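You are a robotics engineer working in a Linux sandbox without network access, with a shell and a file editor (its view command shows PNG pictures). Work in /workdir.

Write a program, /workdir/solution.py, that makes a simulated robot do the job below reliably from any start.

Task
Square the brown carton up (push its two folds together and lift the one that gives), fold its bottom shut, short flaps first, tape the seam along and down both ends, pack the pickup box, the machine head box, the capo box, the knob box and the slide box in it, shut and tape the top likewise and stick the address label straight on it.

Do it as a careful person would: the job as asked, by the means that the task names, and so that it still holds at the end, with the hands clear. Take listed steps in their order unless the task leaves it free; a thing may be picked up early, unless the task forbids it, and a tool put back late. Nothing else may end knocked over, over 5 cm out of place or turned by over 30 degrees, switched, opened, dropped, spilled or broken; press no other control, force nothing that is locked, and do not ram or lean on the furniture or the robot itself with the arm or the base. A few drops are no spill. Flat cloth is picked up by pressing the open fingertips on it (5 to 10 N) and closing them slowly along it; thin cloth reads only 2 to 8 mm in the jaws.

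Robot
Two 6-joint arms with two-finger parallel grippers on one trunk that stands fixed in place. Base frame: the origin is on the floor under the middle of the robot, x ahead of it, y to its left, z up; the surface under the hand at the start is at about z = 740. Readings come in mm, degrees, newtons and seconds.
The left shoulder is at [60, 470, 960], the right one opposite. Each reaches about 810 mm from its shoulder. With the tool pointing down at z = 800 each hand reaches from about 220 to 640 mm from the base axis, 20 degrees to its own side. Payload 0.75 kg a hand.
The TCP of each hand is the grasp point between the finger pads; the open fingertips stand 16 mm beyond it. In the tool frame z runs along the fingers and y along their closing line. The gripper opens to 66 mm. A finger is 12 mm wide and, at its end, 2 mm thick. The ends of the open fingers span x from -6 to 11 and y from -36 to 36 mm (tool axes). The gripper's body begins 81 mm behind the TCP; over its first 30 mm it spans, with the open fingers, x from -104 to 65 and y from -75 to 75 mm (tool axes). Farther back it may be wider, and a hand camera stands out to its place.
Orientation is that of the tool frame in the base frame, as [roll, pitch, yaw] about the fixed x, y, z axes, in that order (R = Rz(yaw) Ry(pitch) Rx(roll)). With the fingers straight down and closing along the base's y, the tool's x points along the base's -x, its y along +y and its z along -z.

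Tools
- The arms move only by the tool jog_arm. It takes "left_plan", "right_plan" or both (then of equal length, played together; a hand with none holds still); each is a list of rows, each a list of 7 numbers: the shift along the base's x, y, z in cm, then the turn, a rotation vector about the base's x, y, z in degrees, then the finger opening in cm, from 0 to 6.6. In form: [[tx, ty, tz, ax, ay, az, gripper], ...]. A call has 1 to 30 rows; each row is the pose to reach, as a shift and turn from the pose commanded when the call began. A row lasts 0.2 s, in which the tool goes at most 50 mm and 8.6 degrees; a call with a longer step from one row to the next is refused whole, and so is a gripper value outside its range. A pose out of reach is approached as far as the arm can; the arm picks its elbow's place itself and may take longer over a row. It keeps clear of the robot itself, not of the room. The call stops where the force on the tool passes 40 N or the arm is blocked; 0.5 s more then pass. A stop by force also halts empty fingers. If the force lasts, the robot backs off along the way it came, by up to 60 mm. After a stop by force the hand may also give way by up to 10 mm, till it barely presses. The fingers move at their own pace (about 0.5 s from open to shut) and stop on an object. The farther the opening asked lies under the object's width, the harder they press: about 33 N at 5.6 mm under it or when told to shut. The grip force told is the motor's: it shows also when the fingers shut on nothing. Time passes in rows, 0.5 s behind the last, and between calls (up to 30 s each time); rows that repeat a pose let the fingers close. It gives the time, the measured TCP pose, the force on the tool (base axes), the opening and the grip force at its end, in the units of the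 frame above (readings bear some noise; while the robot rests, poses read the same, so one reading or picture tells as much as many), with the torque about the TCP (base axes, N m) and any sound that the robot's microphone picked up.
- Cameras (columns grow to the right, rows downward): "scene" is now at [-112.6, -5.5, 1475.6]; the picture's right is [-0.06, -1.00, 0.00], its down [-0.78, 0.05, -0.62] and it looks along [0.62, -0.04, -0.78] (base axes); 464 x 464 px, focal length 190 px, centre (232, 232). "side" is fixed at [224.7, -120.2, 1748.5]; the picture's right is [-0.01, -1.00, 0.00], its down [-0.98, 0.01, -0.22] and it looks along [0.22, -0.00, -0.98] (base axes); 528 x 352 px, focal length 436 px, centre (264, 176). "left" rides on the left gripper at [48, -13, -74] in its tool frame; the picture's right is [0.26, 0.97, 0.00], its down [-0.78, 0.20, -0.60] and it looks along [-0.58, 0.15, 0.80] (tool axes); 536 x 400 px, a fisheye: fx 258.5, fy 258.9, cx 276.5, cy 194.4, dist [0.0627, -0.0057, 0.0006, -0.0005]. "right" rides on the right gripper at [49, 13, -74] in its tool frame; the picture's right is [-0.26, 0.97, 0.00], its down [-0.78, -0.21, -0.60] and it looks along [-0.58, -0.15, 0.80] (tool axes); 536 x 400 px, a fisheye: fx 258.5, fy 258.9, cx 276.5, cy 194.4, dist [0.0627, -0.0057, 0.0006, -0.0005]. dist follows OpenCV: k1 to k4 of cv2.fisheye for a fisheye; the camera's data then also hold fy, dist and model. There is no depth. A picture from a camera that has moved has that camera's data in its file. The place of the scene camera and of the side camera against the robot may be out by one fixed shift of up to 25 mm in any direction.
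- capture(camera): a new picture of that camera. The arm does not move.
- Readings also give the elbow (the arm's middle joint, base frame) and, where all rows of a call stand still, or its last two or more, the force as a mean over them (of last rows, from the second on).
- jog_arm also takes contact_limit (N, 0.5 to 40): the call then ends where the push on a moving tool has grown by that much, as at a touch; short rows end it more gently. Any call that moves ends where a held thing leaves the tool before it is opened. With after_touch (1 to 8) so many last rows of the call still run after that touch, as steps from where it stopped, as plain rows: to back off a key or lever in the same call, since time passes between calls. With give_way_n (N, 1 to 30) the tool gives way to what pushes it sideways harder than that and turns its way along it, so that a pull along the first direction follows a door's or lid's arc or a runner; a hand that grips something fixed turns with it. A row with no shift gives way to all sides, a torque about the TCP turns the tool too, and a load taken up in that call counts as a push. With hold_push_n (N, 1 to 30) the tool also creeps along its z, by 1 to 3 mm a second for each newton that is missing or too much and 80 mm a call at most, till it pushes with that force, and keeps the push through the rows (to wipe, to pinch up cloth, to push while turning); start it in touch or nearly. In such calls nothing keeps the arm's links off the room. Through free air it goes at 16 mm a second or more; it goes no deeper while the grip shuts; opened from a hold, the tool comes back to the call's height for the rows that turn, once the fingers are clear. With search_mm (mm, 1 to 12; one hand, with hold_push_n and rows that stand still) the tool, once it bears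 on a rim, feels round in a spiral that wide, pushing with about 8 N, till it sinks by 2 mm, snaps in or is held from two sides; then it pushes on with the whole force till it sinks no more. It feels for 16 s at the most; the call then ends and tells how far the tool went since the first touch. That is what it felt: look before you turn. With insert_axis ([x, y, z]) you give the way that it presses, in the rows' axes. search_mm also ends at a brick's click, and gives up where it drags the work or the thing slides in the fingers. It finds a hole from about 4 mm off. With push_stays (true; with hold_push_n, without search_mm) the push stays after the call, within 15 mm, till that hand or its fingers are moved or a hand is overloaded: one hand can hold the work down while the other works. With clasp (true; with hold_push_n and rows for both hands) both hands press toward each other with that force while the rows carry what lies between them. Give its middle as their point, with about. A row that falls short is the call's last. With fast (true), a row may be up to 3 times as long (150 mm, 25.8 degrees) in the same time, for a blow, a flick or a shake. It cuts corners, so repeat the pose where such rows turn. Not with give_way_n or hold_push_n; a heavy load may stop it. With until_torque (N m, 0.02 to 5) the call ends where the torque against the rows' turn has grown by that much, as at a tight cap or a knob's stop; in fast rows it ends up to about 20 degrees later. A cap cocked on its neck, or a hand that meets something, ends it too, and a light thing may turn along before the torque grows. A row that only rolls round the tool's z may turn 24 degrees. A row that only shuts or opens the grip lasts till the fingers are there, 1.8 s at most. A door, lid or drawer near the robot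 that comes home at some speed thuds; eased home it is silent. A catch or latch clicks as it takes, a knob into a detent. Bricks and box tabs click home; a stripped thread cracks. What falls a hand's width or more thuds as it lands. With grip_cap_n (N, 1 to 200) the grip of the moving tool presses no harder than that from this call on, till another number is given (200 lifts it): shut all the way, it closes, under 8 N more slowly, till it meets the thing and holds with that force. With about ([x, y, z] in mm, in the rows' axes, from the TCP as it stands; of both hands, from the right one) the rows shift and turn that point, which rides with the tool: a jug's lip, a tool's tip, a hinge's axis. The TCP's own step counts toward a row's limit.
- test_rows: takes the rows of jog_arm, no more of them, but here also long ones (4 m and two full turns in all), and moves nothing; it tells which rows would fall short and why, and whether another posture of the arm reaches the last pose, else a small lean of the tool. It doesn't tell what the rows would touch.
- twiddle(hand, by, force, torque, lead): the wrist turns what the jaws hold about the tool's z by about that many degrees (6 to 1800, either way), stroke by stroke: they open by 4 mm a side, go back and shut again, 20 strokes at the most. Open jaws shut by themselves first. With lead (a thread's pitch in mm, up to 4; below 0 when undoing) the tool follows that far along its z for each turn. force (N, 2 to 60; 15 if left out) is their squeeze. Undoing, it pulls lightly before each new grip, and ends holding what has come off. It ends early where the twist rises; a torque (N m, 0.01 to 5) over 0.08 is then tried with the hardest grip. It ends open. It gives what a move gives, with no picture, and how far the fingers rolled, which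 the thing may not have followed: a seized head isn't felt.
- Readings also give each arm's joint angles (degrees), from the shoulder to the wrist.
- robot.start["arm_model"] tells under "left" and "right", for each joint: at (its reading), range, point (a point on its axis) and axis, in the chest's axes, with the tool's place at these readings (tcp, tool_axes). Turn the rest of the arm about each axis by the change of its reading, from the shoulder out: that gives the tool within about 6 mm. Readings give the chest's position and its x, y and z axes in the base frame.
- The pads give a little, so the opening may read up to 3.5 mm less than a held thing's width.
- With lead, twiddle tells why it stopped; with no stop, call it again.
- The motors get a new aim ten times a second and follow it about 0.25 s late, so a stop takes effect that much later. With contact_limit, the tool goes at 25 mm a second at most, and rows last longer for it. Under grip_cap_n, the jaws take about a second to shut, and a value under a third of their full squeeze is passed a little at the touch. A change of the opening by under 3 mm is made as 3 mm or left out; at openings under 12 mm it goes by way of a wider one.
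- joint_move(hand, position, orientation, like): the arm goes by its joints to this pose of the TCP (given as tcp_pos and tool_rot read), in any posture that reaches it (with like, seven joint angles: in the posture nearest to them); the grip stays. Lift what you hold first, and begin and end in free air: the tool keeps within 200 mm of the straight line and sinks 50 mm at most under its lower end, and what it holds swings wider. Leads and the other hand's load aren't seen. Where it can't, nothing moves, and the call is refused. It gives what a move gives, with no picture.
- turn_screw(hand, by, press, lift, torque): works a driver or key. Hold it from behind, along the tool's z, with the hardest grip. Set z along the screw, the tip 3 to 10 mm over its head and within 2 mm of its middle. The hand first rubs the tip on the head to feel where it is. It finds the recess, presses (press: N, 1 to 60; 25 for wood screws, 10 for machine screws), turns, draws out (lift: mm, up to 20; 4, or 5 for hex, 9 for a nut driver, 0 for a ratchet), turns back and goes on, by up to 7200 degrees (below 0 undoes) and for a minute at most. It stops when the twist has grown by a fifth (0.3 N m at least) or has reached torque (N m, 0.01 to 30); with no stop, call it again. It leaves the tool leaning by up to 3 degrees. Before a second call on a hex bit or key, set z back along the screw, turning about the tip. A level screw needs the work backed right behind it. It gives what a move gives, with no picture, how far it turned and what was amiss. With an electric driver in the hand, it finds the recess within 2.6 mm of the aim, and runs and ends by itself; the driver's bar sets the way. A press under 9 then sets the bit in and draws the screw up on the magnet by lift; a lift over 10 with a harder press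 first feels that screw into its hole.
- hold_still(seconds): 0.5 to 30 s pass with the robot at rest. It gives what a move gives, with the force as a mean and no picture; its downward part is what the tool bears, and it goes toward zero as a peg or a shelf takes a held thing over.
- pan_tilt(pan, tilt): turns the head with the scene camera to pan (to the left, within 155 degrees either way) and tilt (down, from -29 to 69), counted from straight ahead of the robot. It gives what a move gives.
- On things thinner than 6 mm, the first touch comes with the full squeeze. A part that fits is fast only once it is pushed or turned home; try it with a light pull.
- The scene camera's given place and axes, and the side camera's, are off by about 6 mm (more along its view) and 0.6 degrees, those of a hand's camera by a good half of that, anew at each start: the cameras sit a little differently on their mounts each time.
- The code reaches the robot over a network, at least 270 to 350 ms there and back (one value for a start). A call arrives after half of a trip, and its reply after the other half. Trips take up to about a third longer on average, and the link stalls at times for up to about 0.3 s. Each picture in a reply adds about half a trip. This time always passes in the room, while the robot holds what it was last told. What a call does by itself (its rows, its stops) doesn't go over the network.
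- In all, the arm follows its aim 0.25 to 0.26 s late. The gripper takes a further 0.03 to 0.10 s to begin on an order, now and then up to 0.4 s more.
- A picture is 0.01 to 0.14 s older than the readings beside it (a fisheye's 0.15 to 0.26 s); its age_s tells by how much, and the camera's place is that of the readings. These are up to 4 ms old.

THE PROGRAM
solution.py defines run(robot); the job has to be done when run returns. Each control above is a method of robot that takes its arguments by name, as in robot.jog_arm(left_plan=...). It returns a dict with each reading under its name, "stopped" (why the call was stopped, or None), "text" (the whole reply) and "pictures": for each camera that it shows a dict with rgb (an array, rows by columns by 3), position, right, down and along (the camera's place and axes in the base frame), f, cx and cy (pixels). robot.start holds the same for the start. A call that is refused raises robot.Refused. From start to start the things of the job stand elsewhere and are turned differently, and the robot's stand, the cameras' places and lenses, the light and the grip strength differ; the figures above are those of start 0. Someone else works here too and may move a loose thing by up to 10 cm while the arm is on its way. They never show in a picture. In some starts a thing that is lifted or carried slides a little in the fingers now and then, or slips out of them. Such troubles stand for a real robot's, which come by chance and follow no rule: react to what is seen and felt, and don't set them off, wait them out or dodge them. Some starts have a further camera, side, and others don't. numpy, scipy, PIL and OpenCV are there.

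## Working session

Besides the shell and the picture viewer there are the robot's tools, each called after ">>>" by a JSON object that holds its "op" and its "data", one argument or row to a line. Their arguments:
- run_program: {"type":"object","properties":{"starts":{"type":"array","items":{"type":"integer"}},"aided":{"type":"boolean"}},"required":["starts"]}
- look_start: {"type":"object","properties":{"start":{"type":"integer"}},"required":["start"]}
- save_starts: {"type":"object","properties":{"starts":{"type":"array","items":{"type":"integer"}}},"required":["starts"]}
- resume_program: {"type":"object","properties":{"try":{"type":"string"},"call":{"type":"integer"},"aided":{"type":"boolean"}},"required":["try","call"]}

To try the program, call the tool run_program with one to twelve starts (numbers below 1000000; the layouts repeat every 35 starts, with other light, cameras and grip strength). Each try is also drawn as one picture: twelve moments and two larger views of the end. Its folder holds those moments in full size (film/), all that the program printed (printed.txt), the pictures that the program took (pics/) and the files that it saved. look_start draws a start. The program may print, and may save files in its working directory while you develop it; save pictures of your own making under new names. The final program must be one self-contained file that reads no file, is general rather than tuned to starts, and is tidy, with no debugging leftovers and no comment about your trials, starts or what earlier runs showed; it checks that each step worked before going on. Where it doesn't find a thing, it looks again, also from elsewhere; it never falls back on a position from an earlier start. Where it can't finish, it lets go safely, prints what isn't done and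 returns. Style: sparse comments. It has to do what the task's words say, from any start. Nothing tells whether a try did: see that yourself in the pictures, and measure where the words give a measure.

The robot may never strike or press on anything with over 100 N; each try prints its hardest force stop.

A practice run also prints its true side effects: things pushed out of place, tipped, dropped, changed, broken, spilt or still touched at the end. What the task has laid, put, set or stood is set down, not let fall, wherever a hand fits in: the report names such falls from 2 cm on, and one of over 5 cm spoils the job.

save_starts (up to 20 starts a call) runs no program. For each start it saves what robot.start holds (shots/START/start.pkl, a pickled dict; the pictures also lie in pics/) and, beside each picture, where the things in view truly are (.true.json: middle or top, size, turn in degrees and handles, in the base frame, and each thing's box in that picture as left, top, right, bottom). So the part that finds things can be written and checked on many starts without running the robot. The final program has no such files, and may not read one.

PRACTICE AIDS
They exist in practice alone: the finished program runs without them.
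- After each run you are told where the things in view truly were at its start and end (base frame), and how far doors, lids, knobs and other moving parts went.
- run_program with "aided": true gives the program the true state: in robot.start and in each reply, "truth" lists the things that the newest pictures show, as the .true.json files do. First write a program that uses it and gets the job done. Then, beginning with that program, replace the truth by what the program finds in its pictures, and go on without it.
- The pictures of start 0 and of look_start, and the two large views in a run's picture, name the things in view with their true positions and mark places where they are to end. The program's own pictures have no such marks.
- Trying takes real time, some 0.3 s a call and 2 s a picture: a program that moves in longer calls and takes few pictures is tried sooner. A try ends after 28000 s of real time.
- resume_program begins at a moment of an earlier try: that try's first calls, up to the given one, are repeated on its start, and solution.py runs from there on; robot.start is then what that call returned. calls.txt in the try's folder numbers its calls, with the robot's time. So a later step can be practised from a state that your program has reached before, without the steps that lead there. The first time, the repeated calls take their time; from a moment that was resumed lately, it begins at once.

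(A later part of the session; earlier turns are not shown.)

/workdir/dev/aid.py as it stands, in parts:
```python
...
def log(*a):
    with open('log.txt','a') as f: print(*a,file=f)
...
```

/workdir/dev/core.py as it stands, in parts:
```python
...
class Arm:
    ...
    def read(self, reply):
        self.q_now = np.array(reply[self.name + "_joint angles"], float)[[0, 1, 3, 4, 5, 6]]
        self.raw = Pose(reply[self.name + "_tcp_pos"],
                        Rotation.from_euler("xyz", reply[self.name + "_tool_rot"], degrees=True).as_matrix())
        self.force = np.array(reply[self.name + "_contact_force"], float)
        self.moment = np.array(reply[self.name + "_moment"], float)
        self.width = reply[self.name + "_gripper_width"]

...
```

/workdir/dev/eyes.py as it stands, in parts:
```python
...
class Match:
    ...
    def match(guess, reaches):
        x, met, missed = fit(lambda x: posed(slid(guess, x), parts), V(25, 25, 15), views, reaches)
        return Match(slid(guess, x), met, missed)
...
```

```bash
cd /workdir/runs/098_start32; cat log.txt | /tmp/f 170 | grep -E "=====|MISH|STOP|WHY|RESYNC|TAPE|^tape|steady|span|hoisted" | awk '/===== *5|===== .*tape/{p=1} p' | head -120
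```

```text
===== 5 tape the bottom t 1110.9 call 554
hoisted #570 r e[-0.3 -0.4 -4.5] F[-0.7 0.3 -7.6] w22 | C[318, -226, 871] yaw-53 tilt90 bbf=45.6 fbf=53 lbf=88.8 lw=87.6 
span #583 l e[ 6.2 -3.4 32. ] F[ 2.1 -1.4 14.5] w66 | C[316, -227, 871] yaw-53 tilt90 bbf=90 fbf=89.7 lbf=89.7 lw=87.6 rbf=89.7 
tape #590 r e[13.3 -4.2 -1.8] F[ 6.5 1.3 -7.9] w24 roller[118.4 -5.8 -39.6] 1rip | C[316, -227, 871] yaw-53 tilt90 bbf=90.2 fbf=90.2 lbf=89.9 lw=87.6 rbf=89.9 
tape #591 r e[12.7 -3.7 -3.3] F[ 6.5 -0.4 -8.5] w24 roller[116.8 -5.6 -11.6] 2rip | C[316, -227, 871] yaw-53 tilt90 bbf=90.2 fbf=90.2 lbf=89.9 lw=87.6 rbf=89.9 
tape #592 r e[ 4. -2.3 -1.2] F[-1.1 -5.1 -6.9] w24 roller[121.6 -3.9 2.1] 2rip | C[316, -227, 871] yaw-53 tilt90 bbf=90.3 fbf=90.2 lbf=90 lw=87.6 rbf=90 
tape #593 r e[ 2.4 -2.3 -0.9] F[-3. -4. -6.9] w22 roller[125.8 -3.3 13.3] 2rip | C[316, -227, 871] yaw-53 tilt90 bbf=90.3 fbf=90.3 lbf=90 lw=87.6 rbf=90 
tape #594 r e[ 0.4 -1.3 -3.4] F[-0.7 -0.1 -7.6] w22 roller[120.7 -4.5 19. ] 2rip | C[316, -227, 871] yaw-53 tilt90 bbf=90.3 fbf=90.3 lbf=90 lw=87.6 rbf=90 
tape #595 r e[ 1.2 -1.3 -1.9] F[ 3.4 5.7 -0.7] w22 roller[112. -3.1 19.3] 2rip | C[316, -227, 871] yaw-53 tilt90 bbf=90.3 fbf=90.3 lbf=90 lw=87.6 rbf=90 
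tape #596 r e[-0.3 -0.7 7.8] F[3.5 5.4 3.7] w22 roller[104.3 2.7 11.5] 3rip | C[316, -227, 871] yaw-53 tilt90 bbf=90.3 fbf=90.3 lbf=90 lw=87.6 rbf=90 
tape #597 r e[ 1. -0.8 7.9] F[2.9 4.8 5.2] w22 roller[31.5 3.1 11.5] 5rip | C[316, -227, 871] yaw-53 tilt90 bbf=90.3 fbf=90.3 lbf=90 lw=87.6 rbf=90 
steady #607 l e[ 4.4 -3.1 26.2] F[ 2.4 0.3 14.8] w22 | C[316, -227, 871] yaw-53 tilt90 bbf=90.2.6 fbf=90.2 lbf=90 lw=87.6 rbf=90 
tape #609 r e[ 5.2 0.2 11.6] F[ 2.7 -3.9 1.9] w22 roller[-34.5 5.3 14.7] 8rip | C[316, -227, 871] yaw-53 tilt90 bbf=90.2.6 fbf=90.3 lbf=90 lw=87.6 rbf=90 
tape #610 r e[4.3 1.2 6.1] F[ 6. -3.5 -1.6] w22 roller[-94.4 2.8 9.8] 11rip | C[316, -227, 871] yaw-53 tilt90 bbf=90.3.6 fbf=90.3 lbf=90 lw=87.6 rbf=90 
tape #611 r e[2. 0.9 4.3] F[ 8. -5.3 -2.8] w22 roller[-119.6 0.1 7.7] 12rip | C[316, -227, 871] yaw-53 tilt90 bbf=90.3.6 fbf=90.3 lbf=90 lw=87.6 rbf=90 
tape #612 r e[1.2 0.5 0.2] F[ 8.9 -5.9 -5.7] w22 roller[-132.4 -1. 0.8] 12rip | C[316, -227, 871] yaw-53 tilt90 bbf=90.3.6 fbf=90.3 lbf=90 lw=87.6 rbf=90 
tape #613 r e[-2.2 -1.6 -2. ] F[-13.7 6.6 -3.2] w22 roller[-127.3 -1.8 -6.8] 12rip | C[316, -227, 871] yaw-53 tilt90 bbf=90.3.6 fbf=90.3 lbf=90 lw=87.6 rbf=
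tape #614 r e[-3.4 -2.3 -1.4] F[-13.5 6.6 -3.7] w23 roller[-119.5 -1.9 -11.7] 13rip | C[316, -227, 871] yaw-53 tilt90 bbf=90.3.6 fbf=90.3 lbf=90 lw=87.6 rbf=
tape #615 r e[-4.2 -2.6 1.9] F[-11.3 4.3 -3.2] w23 roller[-119.1 -1.8 -23.7] 1rip | C[316, -227, 871] yaw-53 tilt90 bbf=90.3.6 fbf=90.3 lbf=90 lw=87.6 rbf=9
tape #616 r e[-6.1 -2.5 -1.5] F[-7.3 1.4 -1.7] w23 roller[-117.8 0.1 -46.7] 1rip | C[317, -228, 871] yaw-52 tilt90 bbf=90.3.6 fbf=90.3 lbf=90 lw=87.6 rbf=90 
tape #617 r e[ 1.6 -0.5 -2.3] F[10.7 -5.9 -5.7] w23 roller[-150.5 -2.4 -45. ] 1rip | C[317, -228, 871] yaw-52 tilt90 bbf=90.3.6 fbf=90.2 lbf=90 lw=87.6 rbf=90 
tape #618 r e[ 0.9 0.3 -2.1] F[-7.1 6.5 -1.1] w23 roller[-181.4 -0.9 -2.9] 1rip | C[317, -228, 871] yaw-52 tilt90 bbf=90.3.6 fbf=90.2 lbf=90 lw=87.6 rbf=90 
tape #619 r e[ 0.5 1. -2.1] F[-0.5 0.3 -6.7] w22 roller[-189.3 -0.6 82.9] 1rip snap | C[317, -228, 871] yaw-52 tilt90 bbf=90.3.6 fbf=90.2 lbf=90 lw=87.6 rbf=
TAPE [0.78, 0.82, 0.77, 0.62, 0.58, 0.49, 0.95] [90. 85.1 87.4 84.1]
===== 6 turn it on its side t 1296.0 call 640
===== 7 stand it upright t 1332.5 call 659
===== 8 spread the flaps t 1371.4 call 677
===== 9 pack the boxes t 1404.2 call 695
===== 10 fold the top shut t 1955.7 call 1031
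===== 11 tape the top t 2043.1 call 1069
hoisted #1086 r e[-3.6 3.2 -5.5] F[-0.6 0.4 -7.6] w22 | C[442, -122, 792] yaw-53 tilt90 btf=52.9 fbf=90 ftf=45.8 ltf=88.7 lw=87.6 rtf=88.8 
span #1100 l e[ 8.4 0.5 32.1] F[ 2.6 -0.4 14.7] w66 | C[442, -122, 792] yaw-53 tilt90 btf=90 fbf=90 ftf=90 lbf=89.7 ltf=89.7 lw=87.6 rtf=89.7 
tape #1109 r e[12.2 -2.2 -0.8] F[ 6.3 1.3 -7.8] w24 roller[118.3 -1.7 -39. ] 2rip snap | C[442, -122, 792] yaw-53 tilt90 btf=90.3 ftf=90.3 ltf=90 lw=87.6 rtf=90 
tape #1110 r e[12.2 -2.1 -0.6] F[ 6.8 0.6 -9.1] w24 roller[118.5 -1.9 -9.9] 3rip snap | C[442, -122, 792] yaw-53 tilt90 btf=90.3 ftf=90.3 ltf=90 lw=87.6 rtf=90 
tape #1111 r e[ 3.9 -2. -0.9] F[-1.9 -4.6 -5.9] w23 roller[124.1 -3.5 1.3] 3rip snap | C[442, -122, 792] yaw-53 tilt90 btf=90.3 ftf=90.3 ltf=90 lw=87.6 rtf=90 
tape #1112 r e[ 1.7 -0.7 0.4] F[-3.3 -4.4 -4.9] w22 roller[126.8 -1.2 13.9] 3rip snap | C[442, -122, 792] yaw-53 tilt90 btf=90.3 ftf=90.3 ltf=90 lw=87.6 rtf=90 
tape #1113 r e[ 0.8 -0.4 -1.3] F[ 0.2 0.4 -7.5] w22 roller[122.4 -1.6 20.5] 3rip snap | C[442, -122, 792] yaw-53 tilt90 btf=90.3 ftf=90.3 ltf=90 lw=87.6 rtf=90 
tape #1114 r e[ 1.1 -0. -1.5] F[ 3.2 5.2 -2.9] w22 roller[114. -0.6 18.6] 3rip snap | C[442, -122, 792] yaw-53 tilt90 btf=90.3 ftf=90.3 ltf=90 lw=87.6 rtf=90 
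tape #1115 r e[0.2 2.4 4.9] F[1.9 1.3 4.5] w22 roller[103.5 7.3 9.2] 4rip snap | C[442, -122, 792] yaw-53 tilt90 btf=90.3 ftf=90.3 ltf=90 lw=87.6 rtf=90 
tape #1116 r e[1.4 1. 6.6] F[2.5 4.6 1.6] w22 roller[32.8 4.2 9.9] 6rip snap | C[442, -122, 792] yaw-53 tilt90 btf=90.3 ftf=90.3 ltf=90 lw=87.6 rtf=90 
steady #1127 l e[ 6.2 -1.6 26. ] F[-4.6 -1.3 17.4] w21 | C[442, -121, 792] yaw-53 tilt90 btf=90.2 ftf=90.2 ltf=89.9 lw=87.6 rtf=89.9 
tape #1129 r e[ 1.4 2.3 11.9] F[ 2.8 -2.6 3.6] w22 roller[-37.8 8.3 15. ] 10rip snap | C[442, -121, 792] yaw-53 tilt90 btf=90.2 ftf=90.2 ltf=89.9 lw=87.6 rtf=89.9 
tape #1130 r e[-0. 1.3 6. ] F[ 4.9 -4.5 -0.8] w22 roller[-98.9 4.6 9.6] 12rip snap | C[442, -121, 792] yaw-53 tilt90 btf=90.2 ftf=90.2 ltf=89.9 lw=87.6 rtf=89.9 
tape #1131 r e[-1.1 0.8 4.3] F[ 7.8 -4.9 -1.1] w22 roller[-123.5 3. 6.9] 13rip snap | C[442, -121, 792] yaw-53 tilt90 btf=90.2 ftf=90.2 ltf=89.9 lw=87.6 rtf=89.9
tape #1132 r e[-1.1 -0.4 -0. ] F[ 9.2 -5.9 -3.9] w22 roller[-134.6 -0.4 0.7] 13rip snap | C[442, -121, 792] yaw-53 tilt90 btf=90.2 ftf=90.2 ltf=89.9 lw=87.6 rtf=89.9
tape #1133 r e[-1.6 -0.1 -2.4] F[-10.4 5.9 -5.4] w22 roller[-126.3 -0.3 -6.4] 13rip snap | C[442, -121, 792] yaw-53 tilt90 btf=90.2 ftf=90.2 ltf=89.9 lw=87.6 rtf=8
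tape #1134 r e[-5.7 -2.3 -1.5] F[-11.7 5.6 -6.2] w22 roller[-121.2 -1.3 -10.9] 13rip snap | C[442, -121, 792] yaw-53 tilt90 btf=90.2 ftf=90.2 ltf=89.9 lw=87.6 rtf=8
tape #1135 r e[-5. -2.5 -2.1] F[-4.5 0.8 -2.5] w23 roller[-118.8 -1.3 -25.8] 0rip | C[442, -121, 792] yaw-53 tilt90 btf=90.1 ftf=90.2 ltf=89.9 lw=87.6 rtf=89.9 
tape #1136 r e[-6.6 -2.8 -0.6] F[-6. 0.3 -1.9] w23 roller[-118.4 -0.6 -45.8] 1rip snap | C[442, -121, 792] yaw-53 tilt90 btf=90.1 ftf=90.2 ltf=89.9 lw=87.6 rtf=89.9 
tape #1137 r e[-1.2 -1.1 -1.7] F[ 9.6 -4.7 -3.8] w23 roller[-152.8 -1.5 -43.7] 1rip snap | C[442, -121, 792] yaw-53 tilt90 btf=90.1 ftf=90.2 ltf=89.9 lw=87.6 rtf=89.9 
tape #1138 r e[-2.1 -0.1 -1.6] F[-7.4 5.9 -3.3] w23 roller[-185.1 -1.4 -2.7] 1rip snapsnap | C[442, -121, 792] yaw-53 tilt90 btf=90.1 ftf=90.2 ltf=89.9 lw=87.6 rtf=8
tape #1139 r e[-1.9 0.2 -1. ] F[-4.4 4.8 -1.6] w22 roller[-193.4 -0.3 84.3] 1rip snapsnap | C[442, -121, 792] yaw-53 tilt90 btf=90 ftf=90.2 ltf=89.9 lw=87.6 rtf=89.
TAPE [0.86, 0.84, 0.78, 0.69, 0.67, 0.48, 0.01] [89.7 86.4 78.8 85.7]
hoisted #1185 r e[ 1.9 -3.4 -2.8] F[-0.2 -0.7 -7.5] w22 | C[442, -122, 792] yaw-53 tilt90 btf=90 ftf=90.2 ltf=89.9 lw=87.6 rtf=89.9 
span #1202 l e[ 9.8 0. 32.1] F[-1. -0.4 15.3] w66 | C[443, -122, 792] yaw-53 tilt90 btf=90 ftf=90.2 ltf=89.9 lw=87.6 rtf=89.9 
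MISHAP the long flaps aren't pressed down
WHY follow22/57
MISHAP the right arm can't work at [ 279. -48. 1122.]
WHY follow22/57
MISHAP the right arm can't work at [ 279. -48. 1122.]
WHY arm-49
MISHAP the right arm can't work at [ 279. -48. 1122.]
MISHAP the tape doesn't take
TAPE [0.88, 0.84, 0.8, 0.73, 0.69, 0.47, -0.0] [85.5 86.6 81.8 97.6]
hoisted #1275 r e[-1.6 1.7 -2. ] F[-0. -0.4 -7.4] w22 | C[446, -133, 792] yaw-54 tilt90 btf=90 ftf=90.2 ltf=89.9 lw=87.6 rtf=89.9 
span #1290 l e[ 6.1 -4.8 32.3] F[-1. 0.5 16.2] w66 | C[446, -133, 792] yaw-54 tilt90 btf=90 ftf=90.2 ltf=89.9 lw=87.6 rtf=89.9 
tape #1298 r e[11.6 -3.1 -0.1] F[ 7. -0.2 -9.1] w24 roller[117.8 -3.3 -38.3] 2rip snap | C[446, -133, 792] yaw-54 tilt90 btf=90 ftf=90.2 ltf=89.9 lw=87.6 rtf=89.9 
tape #1299 r e[11.3 -3.8 -0.6] F[ 7.4 0.1 -9. ] w24 roller[118. -4.4 -10. ] 3rip snap | C[446, -133, 792] yaw-54 tilt90 btf=90 ftf=90.2 ltf=89.9 lw=87.6 rtf=89.9 
tape #1300 r e[ 3.5 -2.8 -1.4] F[-2.2 -5.3 -6. ] w23 roller[123.2 -4.2 1. ] 3rip snap | C[446, -133, 792] yaw-54 tilt90 btf=90 ftf=90.2 ltf=89.9 lw=87.6 rtf=89.9 
tape #1301 r e[ 0.9 -1.1 -0.5] F[-3.2 -4.5 -5.7] w22 roller[125.8 -2.6 13.1] 3rip snap | C[446, -133, 792] yaw-54 tilt90 btf=90 ftf=90.2 ltf=89.9 lw=87.6 rtf=89.9 
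tape #1302 r e[ 0. -1.2 -0.9] F[-0. 0.3 -7.3] w22 roller[122. -2.4 20.7] 3rip snap | C[446, -133, 792] yaw-54 tilt90 btf=90 ftf=90.2 ltf=89.9 lw=87.6 rtf=89.9 
tape #1303 r e[ 1. -0.5 -1.7] F[ 3.7 5.5 -2.9] w22 roller[113. -2.1 18.9] 3rip snap | C[446, -133, 792] yaw-54 tilt90 btf=90 ftf=90.2 ltf=89.9 lw=87.6 rtf=89.9 
tape #1304 r e[-0. 2.4 2.3] F[3.8 4.6 4. ] w22 roller[103.8 5.9 6.3] 4rip snap | C[446, -133, 792] yaw-54 tilt90 btf=90 ftf=90.2 ltf=89.9 lw=87.6 rtf=89.9 
tape #1305 r e[ 1. -0.5 4.4] F[2.6 5.5 1.1] w22 roller[32.7 2.8 7.6] 4rip snap | C[446, -133, 792] yaw-54 tilt90 btf=90.1 ftf=90.2 ltf=89.9 lw=87.6 rtf=89.9 
steady #1316 l e[ 6.8 -2.3 26.5] F[-4.1 -0.6 15.5] w22 | C[446, -133, 792] yaw-54 tilt90 btf=90.1 ftf=90.1 ltf=89.8 lw=87.6 rtf=89.8 
tape #1318 r e[ 2.9 1.9 10.7] F[ 3.2 -4.7 3.3] w22 roller[-36.4 7. 13.8] 9rip snapsnap | C[446, -133, 792] yaw-54 tilt90 btf=90.1 ftf=90.1 ltf=89.8 lw=87.6 rtf=89.8
tape #1319 r e[1.9 1.5 5.3] F[ 5.4 -4.6 -1.6] w22 roller[-96.4 3. 9.2] 11rip snapsnap | C[446, -133, 792] yaw-54 tilt90 btf=90.1 ftf=90.1 ltf=89.8 lw=87.6 rtf=89.8 
tape #1320 r e[1. 1.1 4. ] F[ 7.8 -5.6 -2.6] w22 roller[-120.6 2. 7.5] 12rip snapsnap | C[446, -133, 792] yaw-54 tilt90 btf=90.1 ftf=90.1 ltf=89.8 lw=87.6 rtf=89.
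tape #1321 r e[-0.5 0.2 0.4] F[10.8 -5.8 -4.2] w22 roller[-133.9 -0.6 1.1] 12rip snapsnap | C[446, -133, 792] yaw-54 tilt90 btf=90.1 ftf=90.1 ltf=89.8 lw=87.6 rtf=
tape #1322 r e[-1.2 0.4 -1.2] F[-13.2 6.3 -4.4] w22 roller[-125.6 -0.3 -4.9] 12rip snapsnap | C[446, -133, 792] yaw-54 tilt90 btf=90.1 ftf=90.1 ltf=89.8 lw=87.6 r
tape #1323 r e[-4.1 -1.3 -0.9] F[-12. 6.1 -5.3] w23 roller[-119.3 -0.7 -9.8] 12rip snapsnap | C[446, -133, 792] yaw-54 tilt90 btf=90.1 ftf=90.1 ltf=89.8 lw=87.6 r
tape #1324 r e[-4.5 -1.5 -1.8] F[-5.1 0.9 -2.3] w23 roller[-118. -0.8 -25.2] 0rip | C[446, -133, 792] yaw-54 tilt90 btf=90 ftf=90.1 ltf=89.8 lw=87.6 rtf=89.8 
tape #1325 r e[-6.3 -2.2 -0.4] F[-5.4 0.9 -1.7] w23 roller[-117.2 -0.7 -44.4] 1rip snap | C[446, -133, 792] yaw-54 tilt90 btf=90 ftf=90.1 ltf=89.8 lw=87.6 rtf=89.8 
tape #1326 r e[-0.3 -0.7 -1.5] F[10.2 -7.2 -3.5] w23 roller[-151.9 -2.1 -43.6] 1rip snap | C[446, -133, 792] yaw-54 tilt90 btf=90 ftf=90.1 ltf=89.8 lw=87.6 rtf=89.8 
STOP stopped in row 5 (right hand): the arm was blocked; the commanded pose is now the measured one []
tape #1327 r e[-0.3 -0.1 0.5] F[ 3.6 -2.6 -2.8] w22 roller[-135.9 -11.1 -84.7] 1rip snap | C[446, -133, 792] yaw-54 tilt90 btf=90 ftf=90.1 ltf=89.8 lw=87.6 rtf=89.8 
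tape #1329 r e[ -0.2 -4.6 -19.5] F[-0.7 -0.2 -7.1] w22 roller[-182.8 -6.5 64.5] 1rip snapsnap | C[446, -133, 792] yaw-54 tilt90 btf=89.9 ftf=90.1 ltf=89.8 lw=87.6 rt
RESYNC left True [ 1.4 0.1 10.2]
RESYNC right True [ -4.6 -1.7 -21.1]
TAPE [0.86, 0.87, 0.77, 0.69, 0.66, 0.48, 0.02] [89.3 86.4 91.3 86.4]
===== 12 stick the label on t 2608.0 call 1354
```

```bash
cd /workdir/runs/098_start32; ls; ls film | head -20; grep -n -E "#1108|#1109|#1135|#1136|#1137" log.txt | cut -c1-600 | head; sed -n '1105,1112p;1133,1140p' calls.txt | cut -c1-200; ls pics | awk -F_ '$1>1150 && $1<1175' 
```

```text
calls.txt
ck_1.pkl
ck_10.pkl
ck_11.pkl
ck_12.pkl
ck_13.pkl
ck_2.pkl
ck_3.pkl
ck_4.pkl
ck_5.pkl
ck_6.pkl
ck_7.pkl
ck_8.pkl
ck_9.pkl
film
film.png
log.txt
looks.pkl
pics
printed.txt
solution.py
00_0s.png
01_1461s.png
02_1695s.png
03_1919s.png
04_2065s.png
05_2244s.png
06_2330s.png
07_2432s.png
08_2509s.png
09_2614s.png
10_2645s.png
11_2722s.png
624:tape #1109 r e[12.2 -2.2 -0.8] F[ 6.3  1.3 -7.8] w24 roller[118.3  -1.7 -39. ] 2rip snap | C[442, -122, 792] yaw-53 tilt90 btf=90.3 ftf=90.3 ltf=90 lw=87.6 rtf=90 
645:tape #1135 r e[-5.  -2.5 -2.1] F[-4.5  0.8 -2.5] w23 roller[-118.8   -1.3  -25.8] 0rip  | C[442, -121, 792] yaw-53 tilt90 btf=90.1 ftf=90.2 ltf=89.9 lw=87.6 rtf=89.9 
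647:tape #1136 r e[-6.6 -2.8 -0.6] F[-6.   0.3 -1.9] w23 roller[-118.4   -0.6  -45.8] 1rip snap | C[442, -121, 792] yaw-53 tilt90 btf=90.1 ftf=90.2 ltf=89.9 lw=87.6 rtf=89.9 
648:tape #1137 r e[-1.2 -1.1 -1.7] F[ 9.6 -4.7 -3.8] w23 roller[-152.8   -1.5  -43.7] 1rip snap | C[442, -121, 792] yaw-53 tilt90 btf=90.1 ftf=90.2 ltf=89.9 lw=87.6 rtf=89.9 
1105 2109.6 s jog_arm
1106 2110.6 s jog_arm
1107 2111.7 s jog_arm
1108 2112.8 s jog_arm
1109 2118.3 s jog_arm
1110 2120.6 s jog_arm
1111 2122.5 s jog_arm
1112 2123.9 s jog_arm
1133 2174.9 s jog_arm
1134 2176.4 s jog_arm
1135 2177.8 s jog_arm
1136 2179.7 s jog_arm
1137 2182.0 s jog_arm
1138 2186.9 s jog_arm
1139 2192.2 s jog_arm
1140 2194.7 s jog_arm
1151_scene.json
1151_scene.png
1152_side.json
1152_side.png
1153_left.json
1153_left.png
1154_right.json
1154_right.png
```

```bash
cd /workdir/dev; cat pic.py; cat aid.py | sed -n 1,140p
```

```text
# pic.py run out_scale items(n[:cam])...  -> /workdir/v/a.png ; n = call number of capture
import sys,glob,pickle
from PIL import Image
run=sorted(glob.glob('/workdir/runs/'+sys.argv[1]+'*'))[0]; f=open(run+'/looks.pkl','rb'); L=[]
while True:
    try: L.append(pickle.load(f)[:2])
    except EOFError: break
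P=sorted(glob.glob(run+'/pics/*.png'),key=lambda p:(int(p.split('/')[-1].split('_')[0]),p)); P=[p for p in P if not p.split('/')[-1].startswith('000_')]
if __name__=='__main__':
    if len(P)!=len(L): print('counts',len(P),len(L))
    M=dict(zip([l[0] for l in L][::-1],P[::-1])); ims=[]
    for it in sys.argv[2:]:
        n,*crop=it.split(':'); im=Image.open(M[int(n)]).convert('RGB'); print(M[int(n)].split('/')[-1],end=' ')
        if crop: x,y,s=map(int,crop); im=im.crop((x-s,y-s*3//4,x+s,y+s*3//4))
        ims.append(im.resize((480,int(480*im.size[1]/im.size[0])),Image.LANCZOS))
    c=min(3,len(ims)); h=max(i.size[1] for i in ims); m=Image.new('RGB',(480*c,h*((len(ims)+c-1)//c)))
    for i,im in enumerate(ims): m.paste(im,(i%c*480,i//c*h))
    m.save('/workdir/v/a.png')

import pickle
np.set_printoptions(precision=1,suppress=True,linewidth=200)
def truth(r): return {t['name']:t for t in r.get('truth',[])}
def cstate(r):
    T=truth(r); s=''
    c=T.get('brown carton')
    if c: s+=f"C{[int(x) for x in c['centre']]} yaw{c['yaw']:.0f} tilt{c['tilt']} "
    for n,t in sorted(T.items()):
        if 'now' in t and 'carton' in n: s+=''.join(w[0] for w in n.split()[2:])+f"={t['now']:g} "
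    return s
def log(*a):
    with open('log.txt','a') as f: print(*a,file=f)
def show(rig,tag,*arms):
    log(f"{tag} t{rig.reply['clock']:.0f}",*[f"{a.name[0]}{a.now.p} e{a.now.p-a.aim.p} F{a.force} w{a.width}" for a in arms],'|',cstate(rig.reply), *[l for l in rig.reply['text'].split('\n') if 'sound' in l or 'heard' in l])
def snap(rig,*cams):
    for c in cams: r=rig.robot.capture(camera=c)
    return r
def goto(rig,goals,grip=None):
    for a,p in goals.items():
        q=a.ik(p,a.q)
        if q is None: raise Trouble(f'{a.name} no ik {p.p}')
        rig.travel(a,q,grip)
CAMT={'left':Pose(V(48,-13,-74),axes(V(-0.58,0.15,0.80),x=V(0.26,0.97,0))),'right':Pose(V(49,13,-74),axes(V(-0.58,-0.15,0.80),x=V(-0.26,0.97,0)))}
def look(h,target,along,dist,up):
    return Pose(target-unit(along)*dist,axes(along,y=np.asarray(up,float)))@CAMT[h].inv()
import io, base64
class Counted:
    T={}; last=0; R=None; LINES=set(); first=0
    def __init__(s,robot,n=0): s._r=robot; s.n=n; s.start=robot.start; s.Refused=robot.Refused
    def __getattr__(s,k):
        f=getattr(s._r,k)
        def g(**kw):
            s.n+=1; Counted.last=s.n; r=f(**kw)
            for l in r['text'].split('\n'):
                key=re.sub(r'[-0-9.]+','',l)
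                if key not in Counted.LINES and 'truly' not in l:
                    Counted.LINES.add(key)
                    if s.n>s.first+12: log('TEXT',s.n,l[:300])
            if k!='capture': Counted.T={}; Counted.R={q:v for q,v in r.items() if q.startswith(('left','right'))}
            else:
                Counted.T.update(truth(r))
                with open('looks.pkl','ab') as o: pickle.dump((s.n,kw['camera'],Counted.R,r.get('truth')),o)
            return r
        return g
def checkpoint(name,obj,robot):
    class P(pickle.Pickler):
        def persistent_id(s,o):
            if o is robot: return 'robot'
            if isinstance(o,type) and globals().get(o.__name__) is o and o.__module__==Pose.__module__: return o.__name__
            if isinstance(o,np.ndarray) and o.dtype==np.uint8 and o.size>200000: return 'none'
    with open(f'ck_{name}.pkl','wb') as f:
        pickle.dump(robot.n,f); P(f).dump(obj)
    log('CHECKPOINT',name,robot.n)
def restore(robot):
    class U(pickle.Unpickler):
        def persistent_load(s,k): return robot if k=='robot' else None if k=='none' else globals()[k]
    got=[]
    for c in CKPT if isinstance(CKPT,list) else [CKPT]:
        f=io.BytesIO(base64.b64decode(c)); got.append((pickle.load(f),U(f).load()))
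    robot.n,o=min(got,key=lambda g:abs(g[1].rig.reply['clock']-robot.start.get('clock',0)))
    Counted.first=robot.n
    o.eyes.__dict__.setdefault('ways',{}); o.__dict__.setdefault('barred',[]); o.__dict__.setdefault('awkward',False); o.__dict__.setdefault('skimming',-2.5)
    return o
def cal20(rig):
    L,R=rig.arms
    L.offset,L.shift=V(0.31,0.33,-0.47,-1.32,-0.31,-1.17),V(-3.56,-1.61,-0.31)
    R.offset,R.shift=V(0.95,-0.05,0.29,-3.31,1.71,2.29),V(6.71,3.86,0.81)
def view(arm,target,along,dist,zmin=800,avoid=()):
    """feasible pose whose camera sits at target-along*dist and looks roughly at target"""
    best=None
    for extra in (0,40,80,120,160,220):
      for roll in range(-180,180,20):
        for ax in (0,15,30,-15):
          for ay in (0,20,-20):
            P=look(arm.name,target,along,dist+extra,EZ if abs(unit(along)[2])<0.95 else EX)
            C=P@CAMT[arm.name]; C=C@Pose((0,0,0),Rz(roll)@Rx(-ax)@Ry(ay)); P=C@CAMT[arm.name].inv()
            pts=P@np.array([[0,36,16],[0,-36,16],[65,0,-62],[-104,0,-100],[-104,0,-150],[0,75,-81],[0,-75,-81],[0,0,-200.]])
            if pts[:,2].min()<zmin: continue
            q=arm.ik(P,arm.q)
            if q is None or np.any(q<Q_LOW+5) or np.any(q>Q_HIGH-5): continue
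            if any(clearance(arm.balls(q),b)<10 for b in avoid): continue
            cost=extra*0.5+abs(roll)*0.2+abs(ax)+abs(ay)+np.abs(q-arm.q).max()*0.1
            if best is None or cost<best[0]: best=(cost,P)
      if best: return best[1]
    raise Trouble('no view')
def start_for(arm,poses):
    ok=[q for q in arm.postures(poses[0]) if arm.follow(dense(poses),q) is not None]
    return min(ok,key=lambda q:np.abs(q-arm.q).max(),default=None)
DRY=False
def why(rig,arm,poses,ignore=()):
    poses=dense(poses)
    if not arm.postures(poses[0]): print('no posture; wrist dist',np.linalg.norm(poses[0].p-poses[0].R[:,2]*HAND-arm.shoulder))
    for first in arm.postures(poses[0]):
        path=arm.follow(poses,first)
        if path is None: print('cannot follow from',first); continue
        Q=np.array(path); gaps={}
        for n in rig.room:
            if n in ignore: continue
            g=gauge([rig.room[n]]); gaps[n]=round(min(g(arm.balls(q)).min() for q in path))
        o=rig.other(arm); gaps['arm']=round(min(clearance(arm.balls(q),o.balls(o.q)) for q in path))
        print(Q[0],Q[-1],'slack',round(min((Q-Q_LOW).min(),(Q_HIGH-Q).min())),'jerk',round(np.abs(np.diff(Q,axis=0)).max(initial=0)),{k:g for k,g in gaps.items() if g<25})
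def explain(rig,arm,plans,ignore=(),beside=None):
    out=[]
    for plan in plans:
        poses=dense(sum(plan,[])); rs=[]
        for first in arm.postures(poses[0]):
            path=arm.follow(poses,first)
            if path is None:
                k=next(i for i in range(len(poses)) if arm.follow(poses[:i+1],first) is None); rs.append((-50,f'follow{k}/{len(poses)}'+('far' if np.linalg.norm(poses[k].p-poses[k].R[:,2]*HAND-arm.shoulder)>603 else ''))); continue
            Q=np.array(path); B=[arm.balls(q) for q in path]; A=np.vstack(B); g={n:gauge([b])(A).min() for n,b in rig.room.items() if not n.startswith(ignore)}
            g['clutter']=(rig.room.clutter.query(A[:,:3])[0]-A[:,3]).min(); g['elbow']=min(map(arm.elbow_room,B)); S=np.minimum(Q-Q_LOW,Q_HIGH-Q).min(0); g[f'q{S.argmin()}']=S.min()-8; g['jerk']=21-np.abs(np.diff(Q,axis=0)).max(initial=0)
            if beside is not None: g['arm']=clearance(A,beside)+10
            k=min(g,key=g.get); rs.append((g[k],f'{k}{g[k]:.0f}'))
        out.append(max(rs,default=(-99,'far' if np.linalg.norm(poses[0].p-poses[0].R[:,2]*HAND-arm.shoulder)>603 else 'limits')))
    return ' '.join(dict.fromkeys(s for _,s in sorted(out,reverse=True)))[:200]
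```

```bash
cd /workdir/dev; python3 pic.py 098_start32 1151 1152 1153 1154; cd ../runs/098_start32; ls film | tail -3; grep -n "MISH\|span #1202\|see " log.txt | awk -F: '$1>650 && $1<720' | cut -c1-260 | head -40
```

```text
09_2614s.png
10_2645s.png
11_2722s.png
653:  see gun #1147 232/38 [ 480.4 -615.6  935.2] 30 err[-0.6  0.4 -2.8] 2.0 [6.1 0.8]
659:  see carton #1162 221/40 [ 374.  -172.2  842.6] -53 S skew 87(87.6) flaps [90. 86. 79. 86.]([89.9, 89.9, 90.0, 90.2])
663:  see carton #1166 217/40 [ 374.1 -172.1  842.6] -53 S skew 87(87.6) flaps [89. 85. 81. 85.]([89.9, 89.9, 90.0, 90.2])
664:  see gun #1169 76/2 [ 507.4 -578.6  769. ] -6 err[-0.6  0.4  0. ] 0.7 
666:  see gun #1177 143/3 [ 508.7 -579.3  769. ] -6 err[ 0.7 -0.3  0. ] 1.0 
667:  see gun #1181 137/3 [ 508.6 -579.4  769. ] -6 err[ 0.6 -0.4  0. ] 0.8 
671:  see gun #1191 285/52 [ 524.6 -368.  1004.4] 112 err[-1.4 -2.  -2.6] -0.1 [4.2 4.4]
673:  see gun #1196 246/61 [ 524.3 -372.9 1006.9] 129 err[-1.7 -2.9 -4.1] -0.7 [1.4 0.7]
676:  see carton #1196 172/24 [ 374.3 -172.5  842.6] -53 S skew 87(87.6) flaps [89. 80. 81. 87.]([89.9, 89.9, 90.0, 90.2])
678:span #1202 l e[ 9.8  0.  32.1] F[-1.  -0.4 15.3] w66  | C[443, -122, 792] yaw-53 tilt90 btf=90 ftf=90.2 ltf=89.9 lw=87.6 rtf=89.9 
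681:  see carton #1206 102/14 [ 376.  -174.1  842.6] -53 S skew 87(87.6) flaps [90. 90. 69. 96.]([89.9, 89.9, 90.0, 90.2]) err[-3.3 -0.1] 0.4
682:MISHAP the long flaps aren't pressed down
685:MISHAP the right arm can't work at [ 279.  -48. 1122.]
688:MISHAP the right arm can't work at [ 279.  -48. 1122.]
691:MISHAP the right arm can't work at [ 279.  -48. 1122.]
692:MISHAP the tape doesn't take
694:  see gun #1215 228/34 [ 476.8 -618.4  936.1] 29 err[-1.2  0.6 -2.9] 2.3 [6.2 1.2]
701:  see carton #1231 221/40 [ 374.5 -172.6  842.6] -53 S skew 87(87.6) flaps [85. 87. 82. 98.]([89.9, 89.9, 90.0, 90.2])
705:  see carton #1235 226/45 [ 374.2 -172.2  842.6] -53 S skew 87(87.6) flaps [85. 86. 82. 98.]([89.9, 89.9, 90.0, 90.2])
718:  see carton #1256 214/45 [ 376.6 -181.8  842.6] -54 S skew 87(87.6) flaps [86. 86. 88. 99.]([89.9, 89.9, 90.0, 90.2])
719:  see gun #1259 75/1 [ 506.9 -579.3  769. ] -7 err[-0.1  0.7  0. ] 0.3 Traceback (most recent call last):
  File "/workdir/dev/pic.py", line 13, in <module>
    n,*crop=it.split(':'); im=Image.open(M[int(n)]).convert('RGB'); print(M[int(n)].split('/')[-1],end=' ')
                                         ~^^^^^^^^
KeyError: 1151
```

View /workdir/v/a.png

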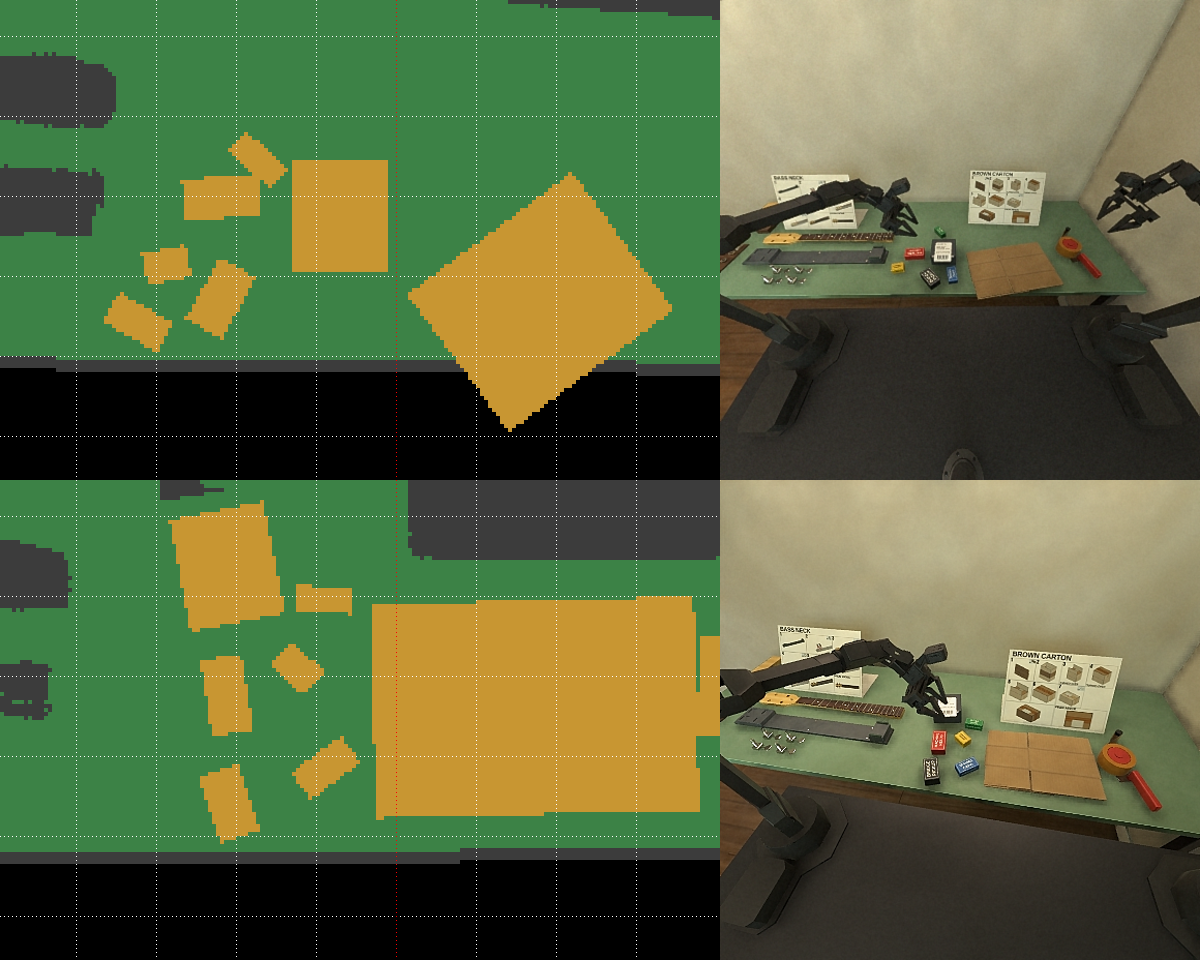

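```bash
cd /workdir/dev; python3 pic.py 098_start32 1163 1164 1165 1166
```

```text
1194_scene.png 1195_side.png 1196_left.png 1197_right.png 
```

View /workdir/v/a.png

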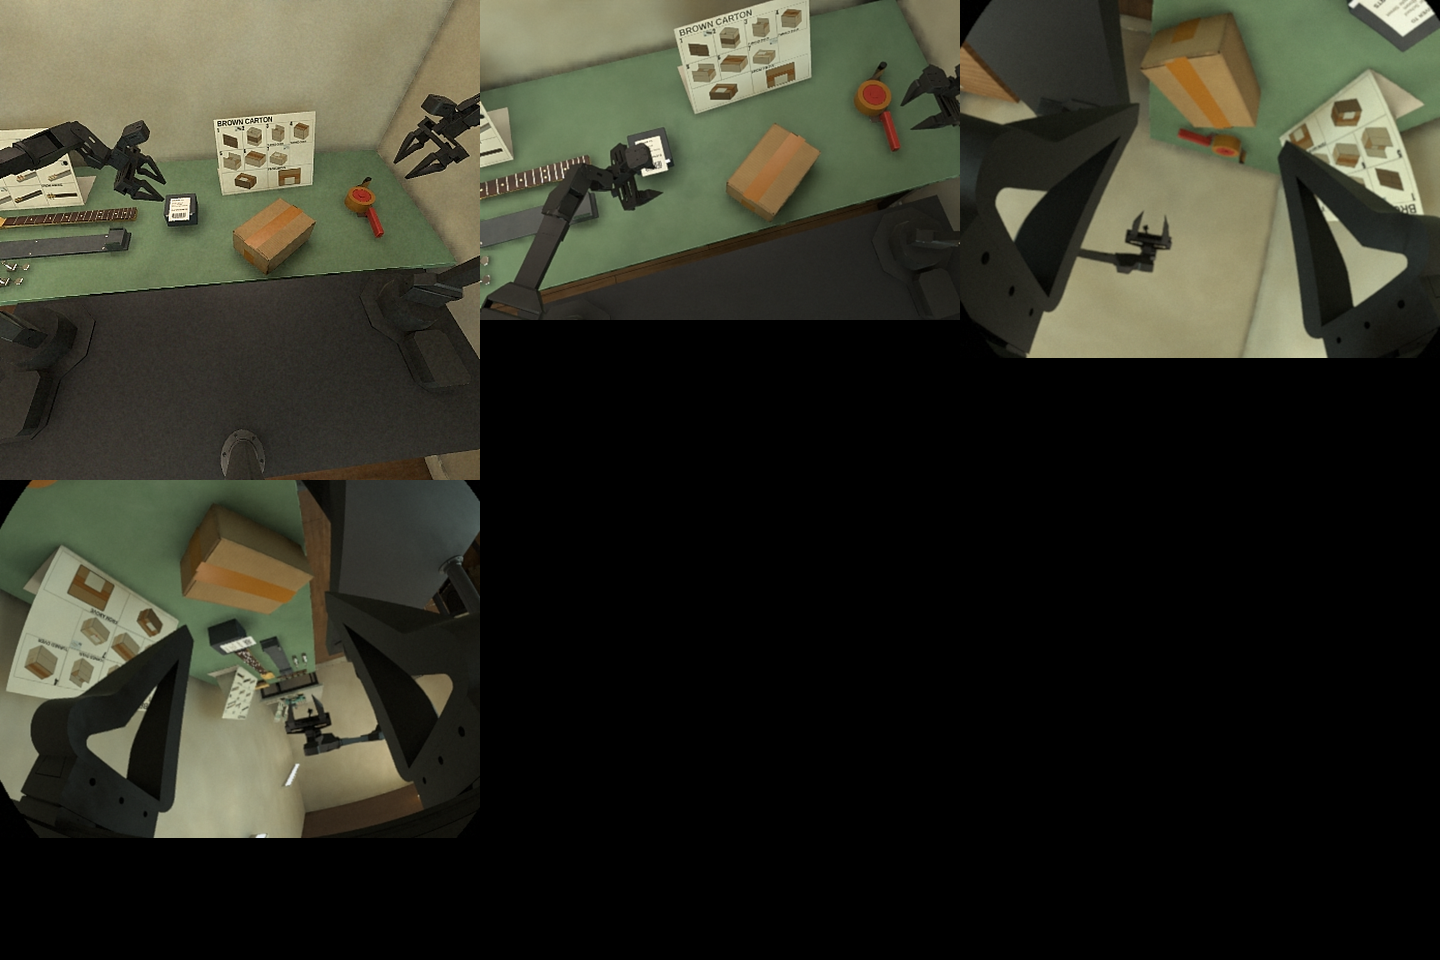

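```bash
cd /workdir/runs; grep -h "TEXT" 098_start32/log.txt | cut -c1-330 | head -12; for r in 096* 097* 098*; do echo "== $r"; python3 - "$r" <<'E'
import sys,re,numpy as np
L=open(sys.argv[1]+'/log.txt').read().split('\n')
out=[]
for l in L:
    m=re.match(r'tape #(\d+) r e\[(.*?)\] F\[(.*?)\].*roller\[(.*?)\] (\d+)rip (\S*?) ?\|',l)
    if m:
        e,F,p=[np.array(m[k].split(),float) for k in (2,3,4)]
        if p[0]<-100 and p[0]>-130 and p[2]<-8: out.append(f"{p[0]:.0f},{p[2]:.0f} F{F@[-.6,.8,0]:.0f} {m[5]}r{m[6].count('snap')}s")
    if l.startswith('TAPE'):
        print('  ',' | '.join(out),'=>',re.findall(r'[-0-9.]+',l)[5:7]); out=[]
E
done 2>&1 | head -90
```

```text
TEXT 74 left_mean force: [-0.64, -0.39, 6.92]
TEXT 74 right_mean force: [0.72, -0.36, 0.0]
TEXT 462 stopped in row 4 (right hand): the held thing left the tool; the commanded pose is now the measured one
TEXT 590 heard: rip
TEXT 597 heard: rip, rip
TEXT 608 heard: rip, rip, rip
TEXT 619 heard: snap
TEXT 1109 heard: rip, snap, rip
TEXT 1128 heard: rip, rip, rip, rip
TEXT 1136 heard: snap, rip
TEXT 1327 stops so far: 1
TEXT 1327 stopped in row 5 (right hand): the arm was blocked; the commanded pose is now the measured one
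== 096_start5
== 097_start11
    => ['0.550000011920929', '-0.009999999776482582']
    => ['0.5299999713897705', '-0.009999999776482582']
    => ['0.5', '-0.009999999776482582']
   -125,-10 F10 15r1s | -123,-26 F4 1r0s | -121,-46 F4 2r1s => ['0.5', '0.9300000071525574']
== 097_start16
   -124,-10 F10 13r0s | -123,-26 F4 1r0s | -120,-47 F4 2r0s => ['0.33000001311302185', '0.9300000071525574']
== 097_start18
== 097_start19
   -123,-14 F11 13r0s | -121,-29 F4 1r0s | -120,-49 F4 1r0s => ['0.3499999940395355', '0.9100000262260437']
   -126,-12 F12 16r1s | -124,-27 F5 1r0s | -124,-48 F7 2r1s => ['0.47999998927116394', '0.8700000047683716']
== 097_start21
   -125,-13 F12 14r0s | -123,-26 F4 0r0s | -120,-46 F4 1r0s => ['0.33000001311302185', '0.8999999761581421']
   -125,-9 F12 16r1s | -122,-27 F4 1r0s | -121,-48 F5 2r1s => ['0.44999998807907104', '0.8899999856948853']
   -128,-9 F12 16r2s | -126,-26 F5 0r0s | -124,-46 F6 2r1s => ['0.4300000071525574', '0.8500000238418579']
== 097_start23
   -123,-12 F11 13r0s | -121,-27 F3 1r0s | -120,-48 F4 1r0s => ['0.36000001430511475', '0.9399999976158142']
   -120,-11 F10 13r1s | -119,-27 F0 1r0s | -119,-48 F5 2r1s => ['0.47999998927116394', '0.9100000262260437']
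== 097_start25
   -107,-42 F2 0r0s | -102,-18 F4 0r0s | -104,-19 F4 0r0s | -102,-45 F-1 0r0s => ['0.23000000417232513', '0.10999999940395355']
   -114,-43 F3 1r0s => ['0.4300000071525574', '0.9300000071525574']
== 097_start30
== 098_start16
   -126,-12 F12 14r0s | -124,-28 F5 1r0s | -121,-47 F5 1r0s => ['0.42', '0.98']
   -125,-12 F12 15r1s | -124,-27 F5 0r0s | -120,-50 F-3 2r1s => ['0.51', '0.92']
== 098_start18
    => ['0.5', '-0.01']
   -124,-12 F13 13r0s | -123,-24 F7 1r0s | -122,-47 F5 1r0s => ['0.52', '0.99']
   -126,-11 F12 15r1s | -124,-28 F5 1r0s | -124,-47 F5 2r1s => ['0.5', '0.88']
== 098_start27
   -125,-12 F13 14r0s | -122,-28 F5 1r0s | -119,-47 F4 1r0s => ['0.42', '0.92']
   -124,-24 F4 1r0s | -121,-44 F4 3r1s => ['0.36', '0.88']
== 098_start28
   -125,-11 F11 13r0s | -124,-23 F5 0r0s | -121,-47 F3 1r0s => ['0.52', '0.95']
== 098_start30
   -124,-13 F13 15r0s | -123,-28 F5 0r0s | -121,-48 F4 1r0s => ['0.36', '0.95']
   -126,-12 F11 14r1s | -123,-27 F6 1r0s | -121,-48 F4 2r1s => ['0.54', '0.89']
== 098_start31
   -100,-12 F4 1r0s => ['0.44', '0.04']
   -125,-13 F12 14r0s | -124,-30 F5 1r0s | -122,-50 F4 1r0s => ['0.34', '0.99']
== 098_start32
   -120,-12 F13 13r0s | -119,-24 F10 1r0s | -118,-47 F6 1r0s => ['0.49', '0.95']
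   -121,-11 F12 13r1s | -119,-26 F3 0r0s | -118,-46 F4 1r1s => ['0.48', '0.01']
    => ['0.47', '-0.0']
   -119,-10 F12 12r2s | -118,-25 F4 0r0s | -117,-44 F4 1r1s => ['0.48', '0.02']
== 098_start33
```

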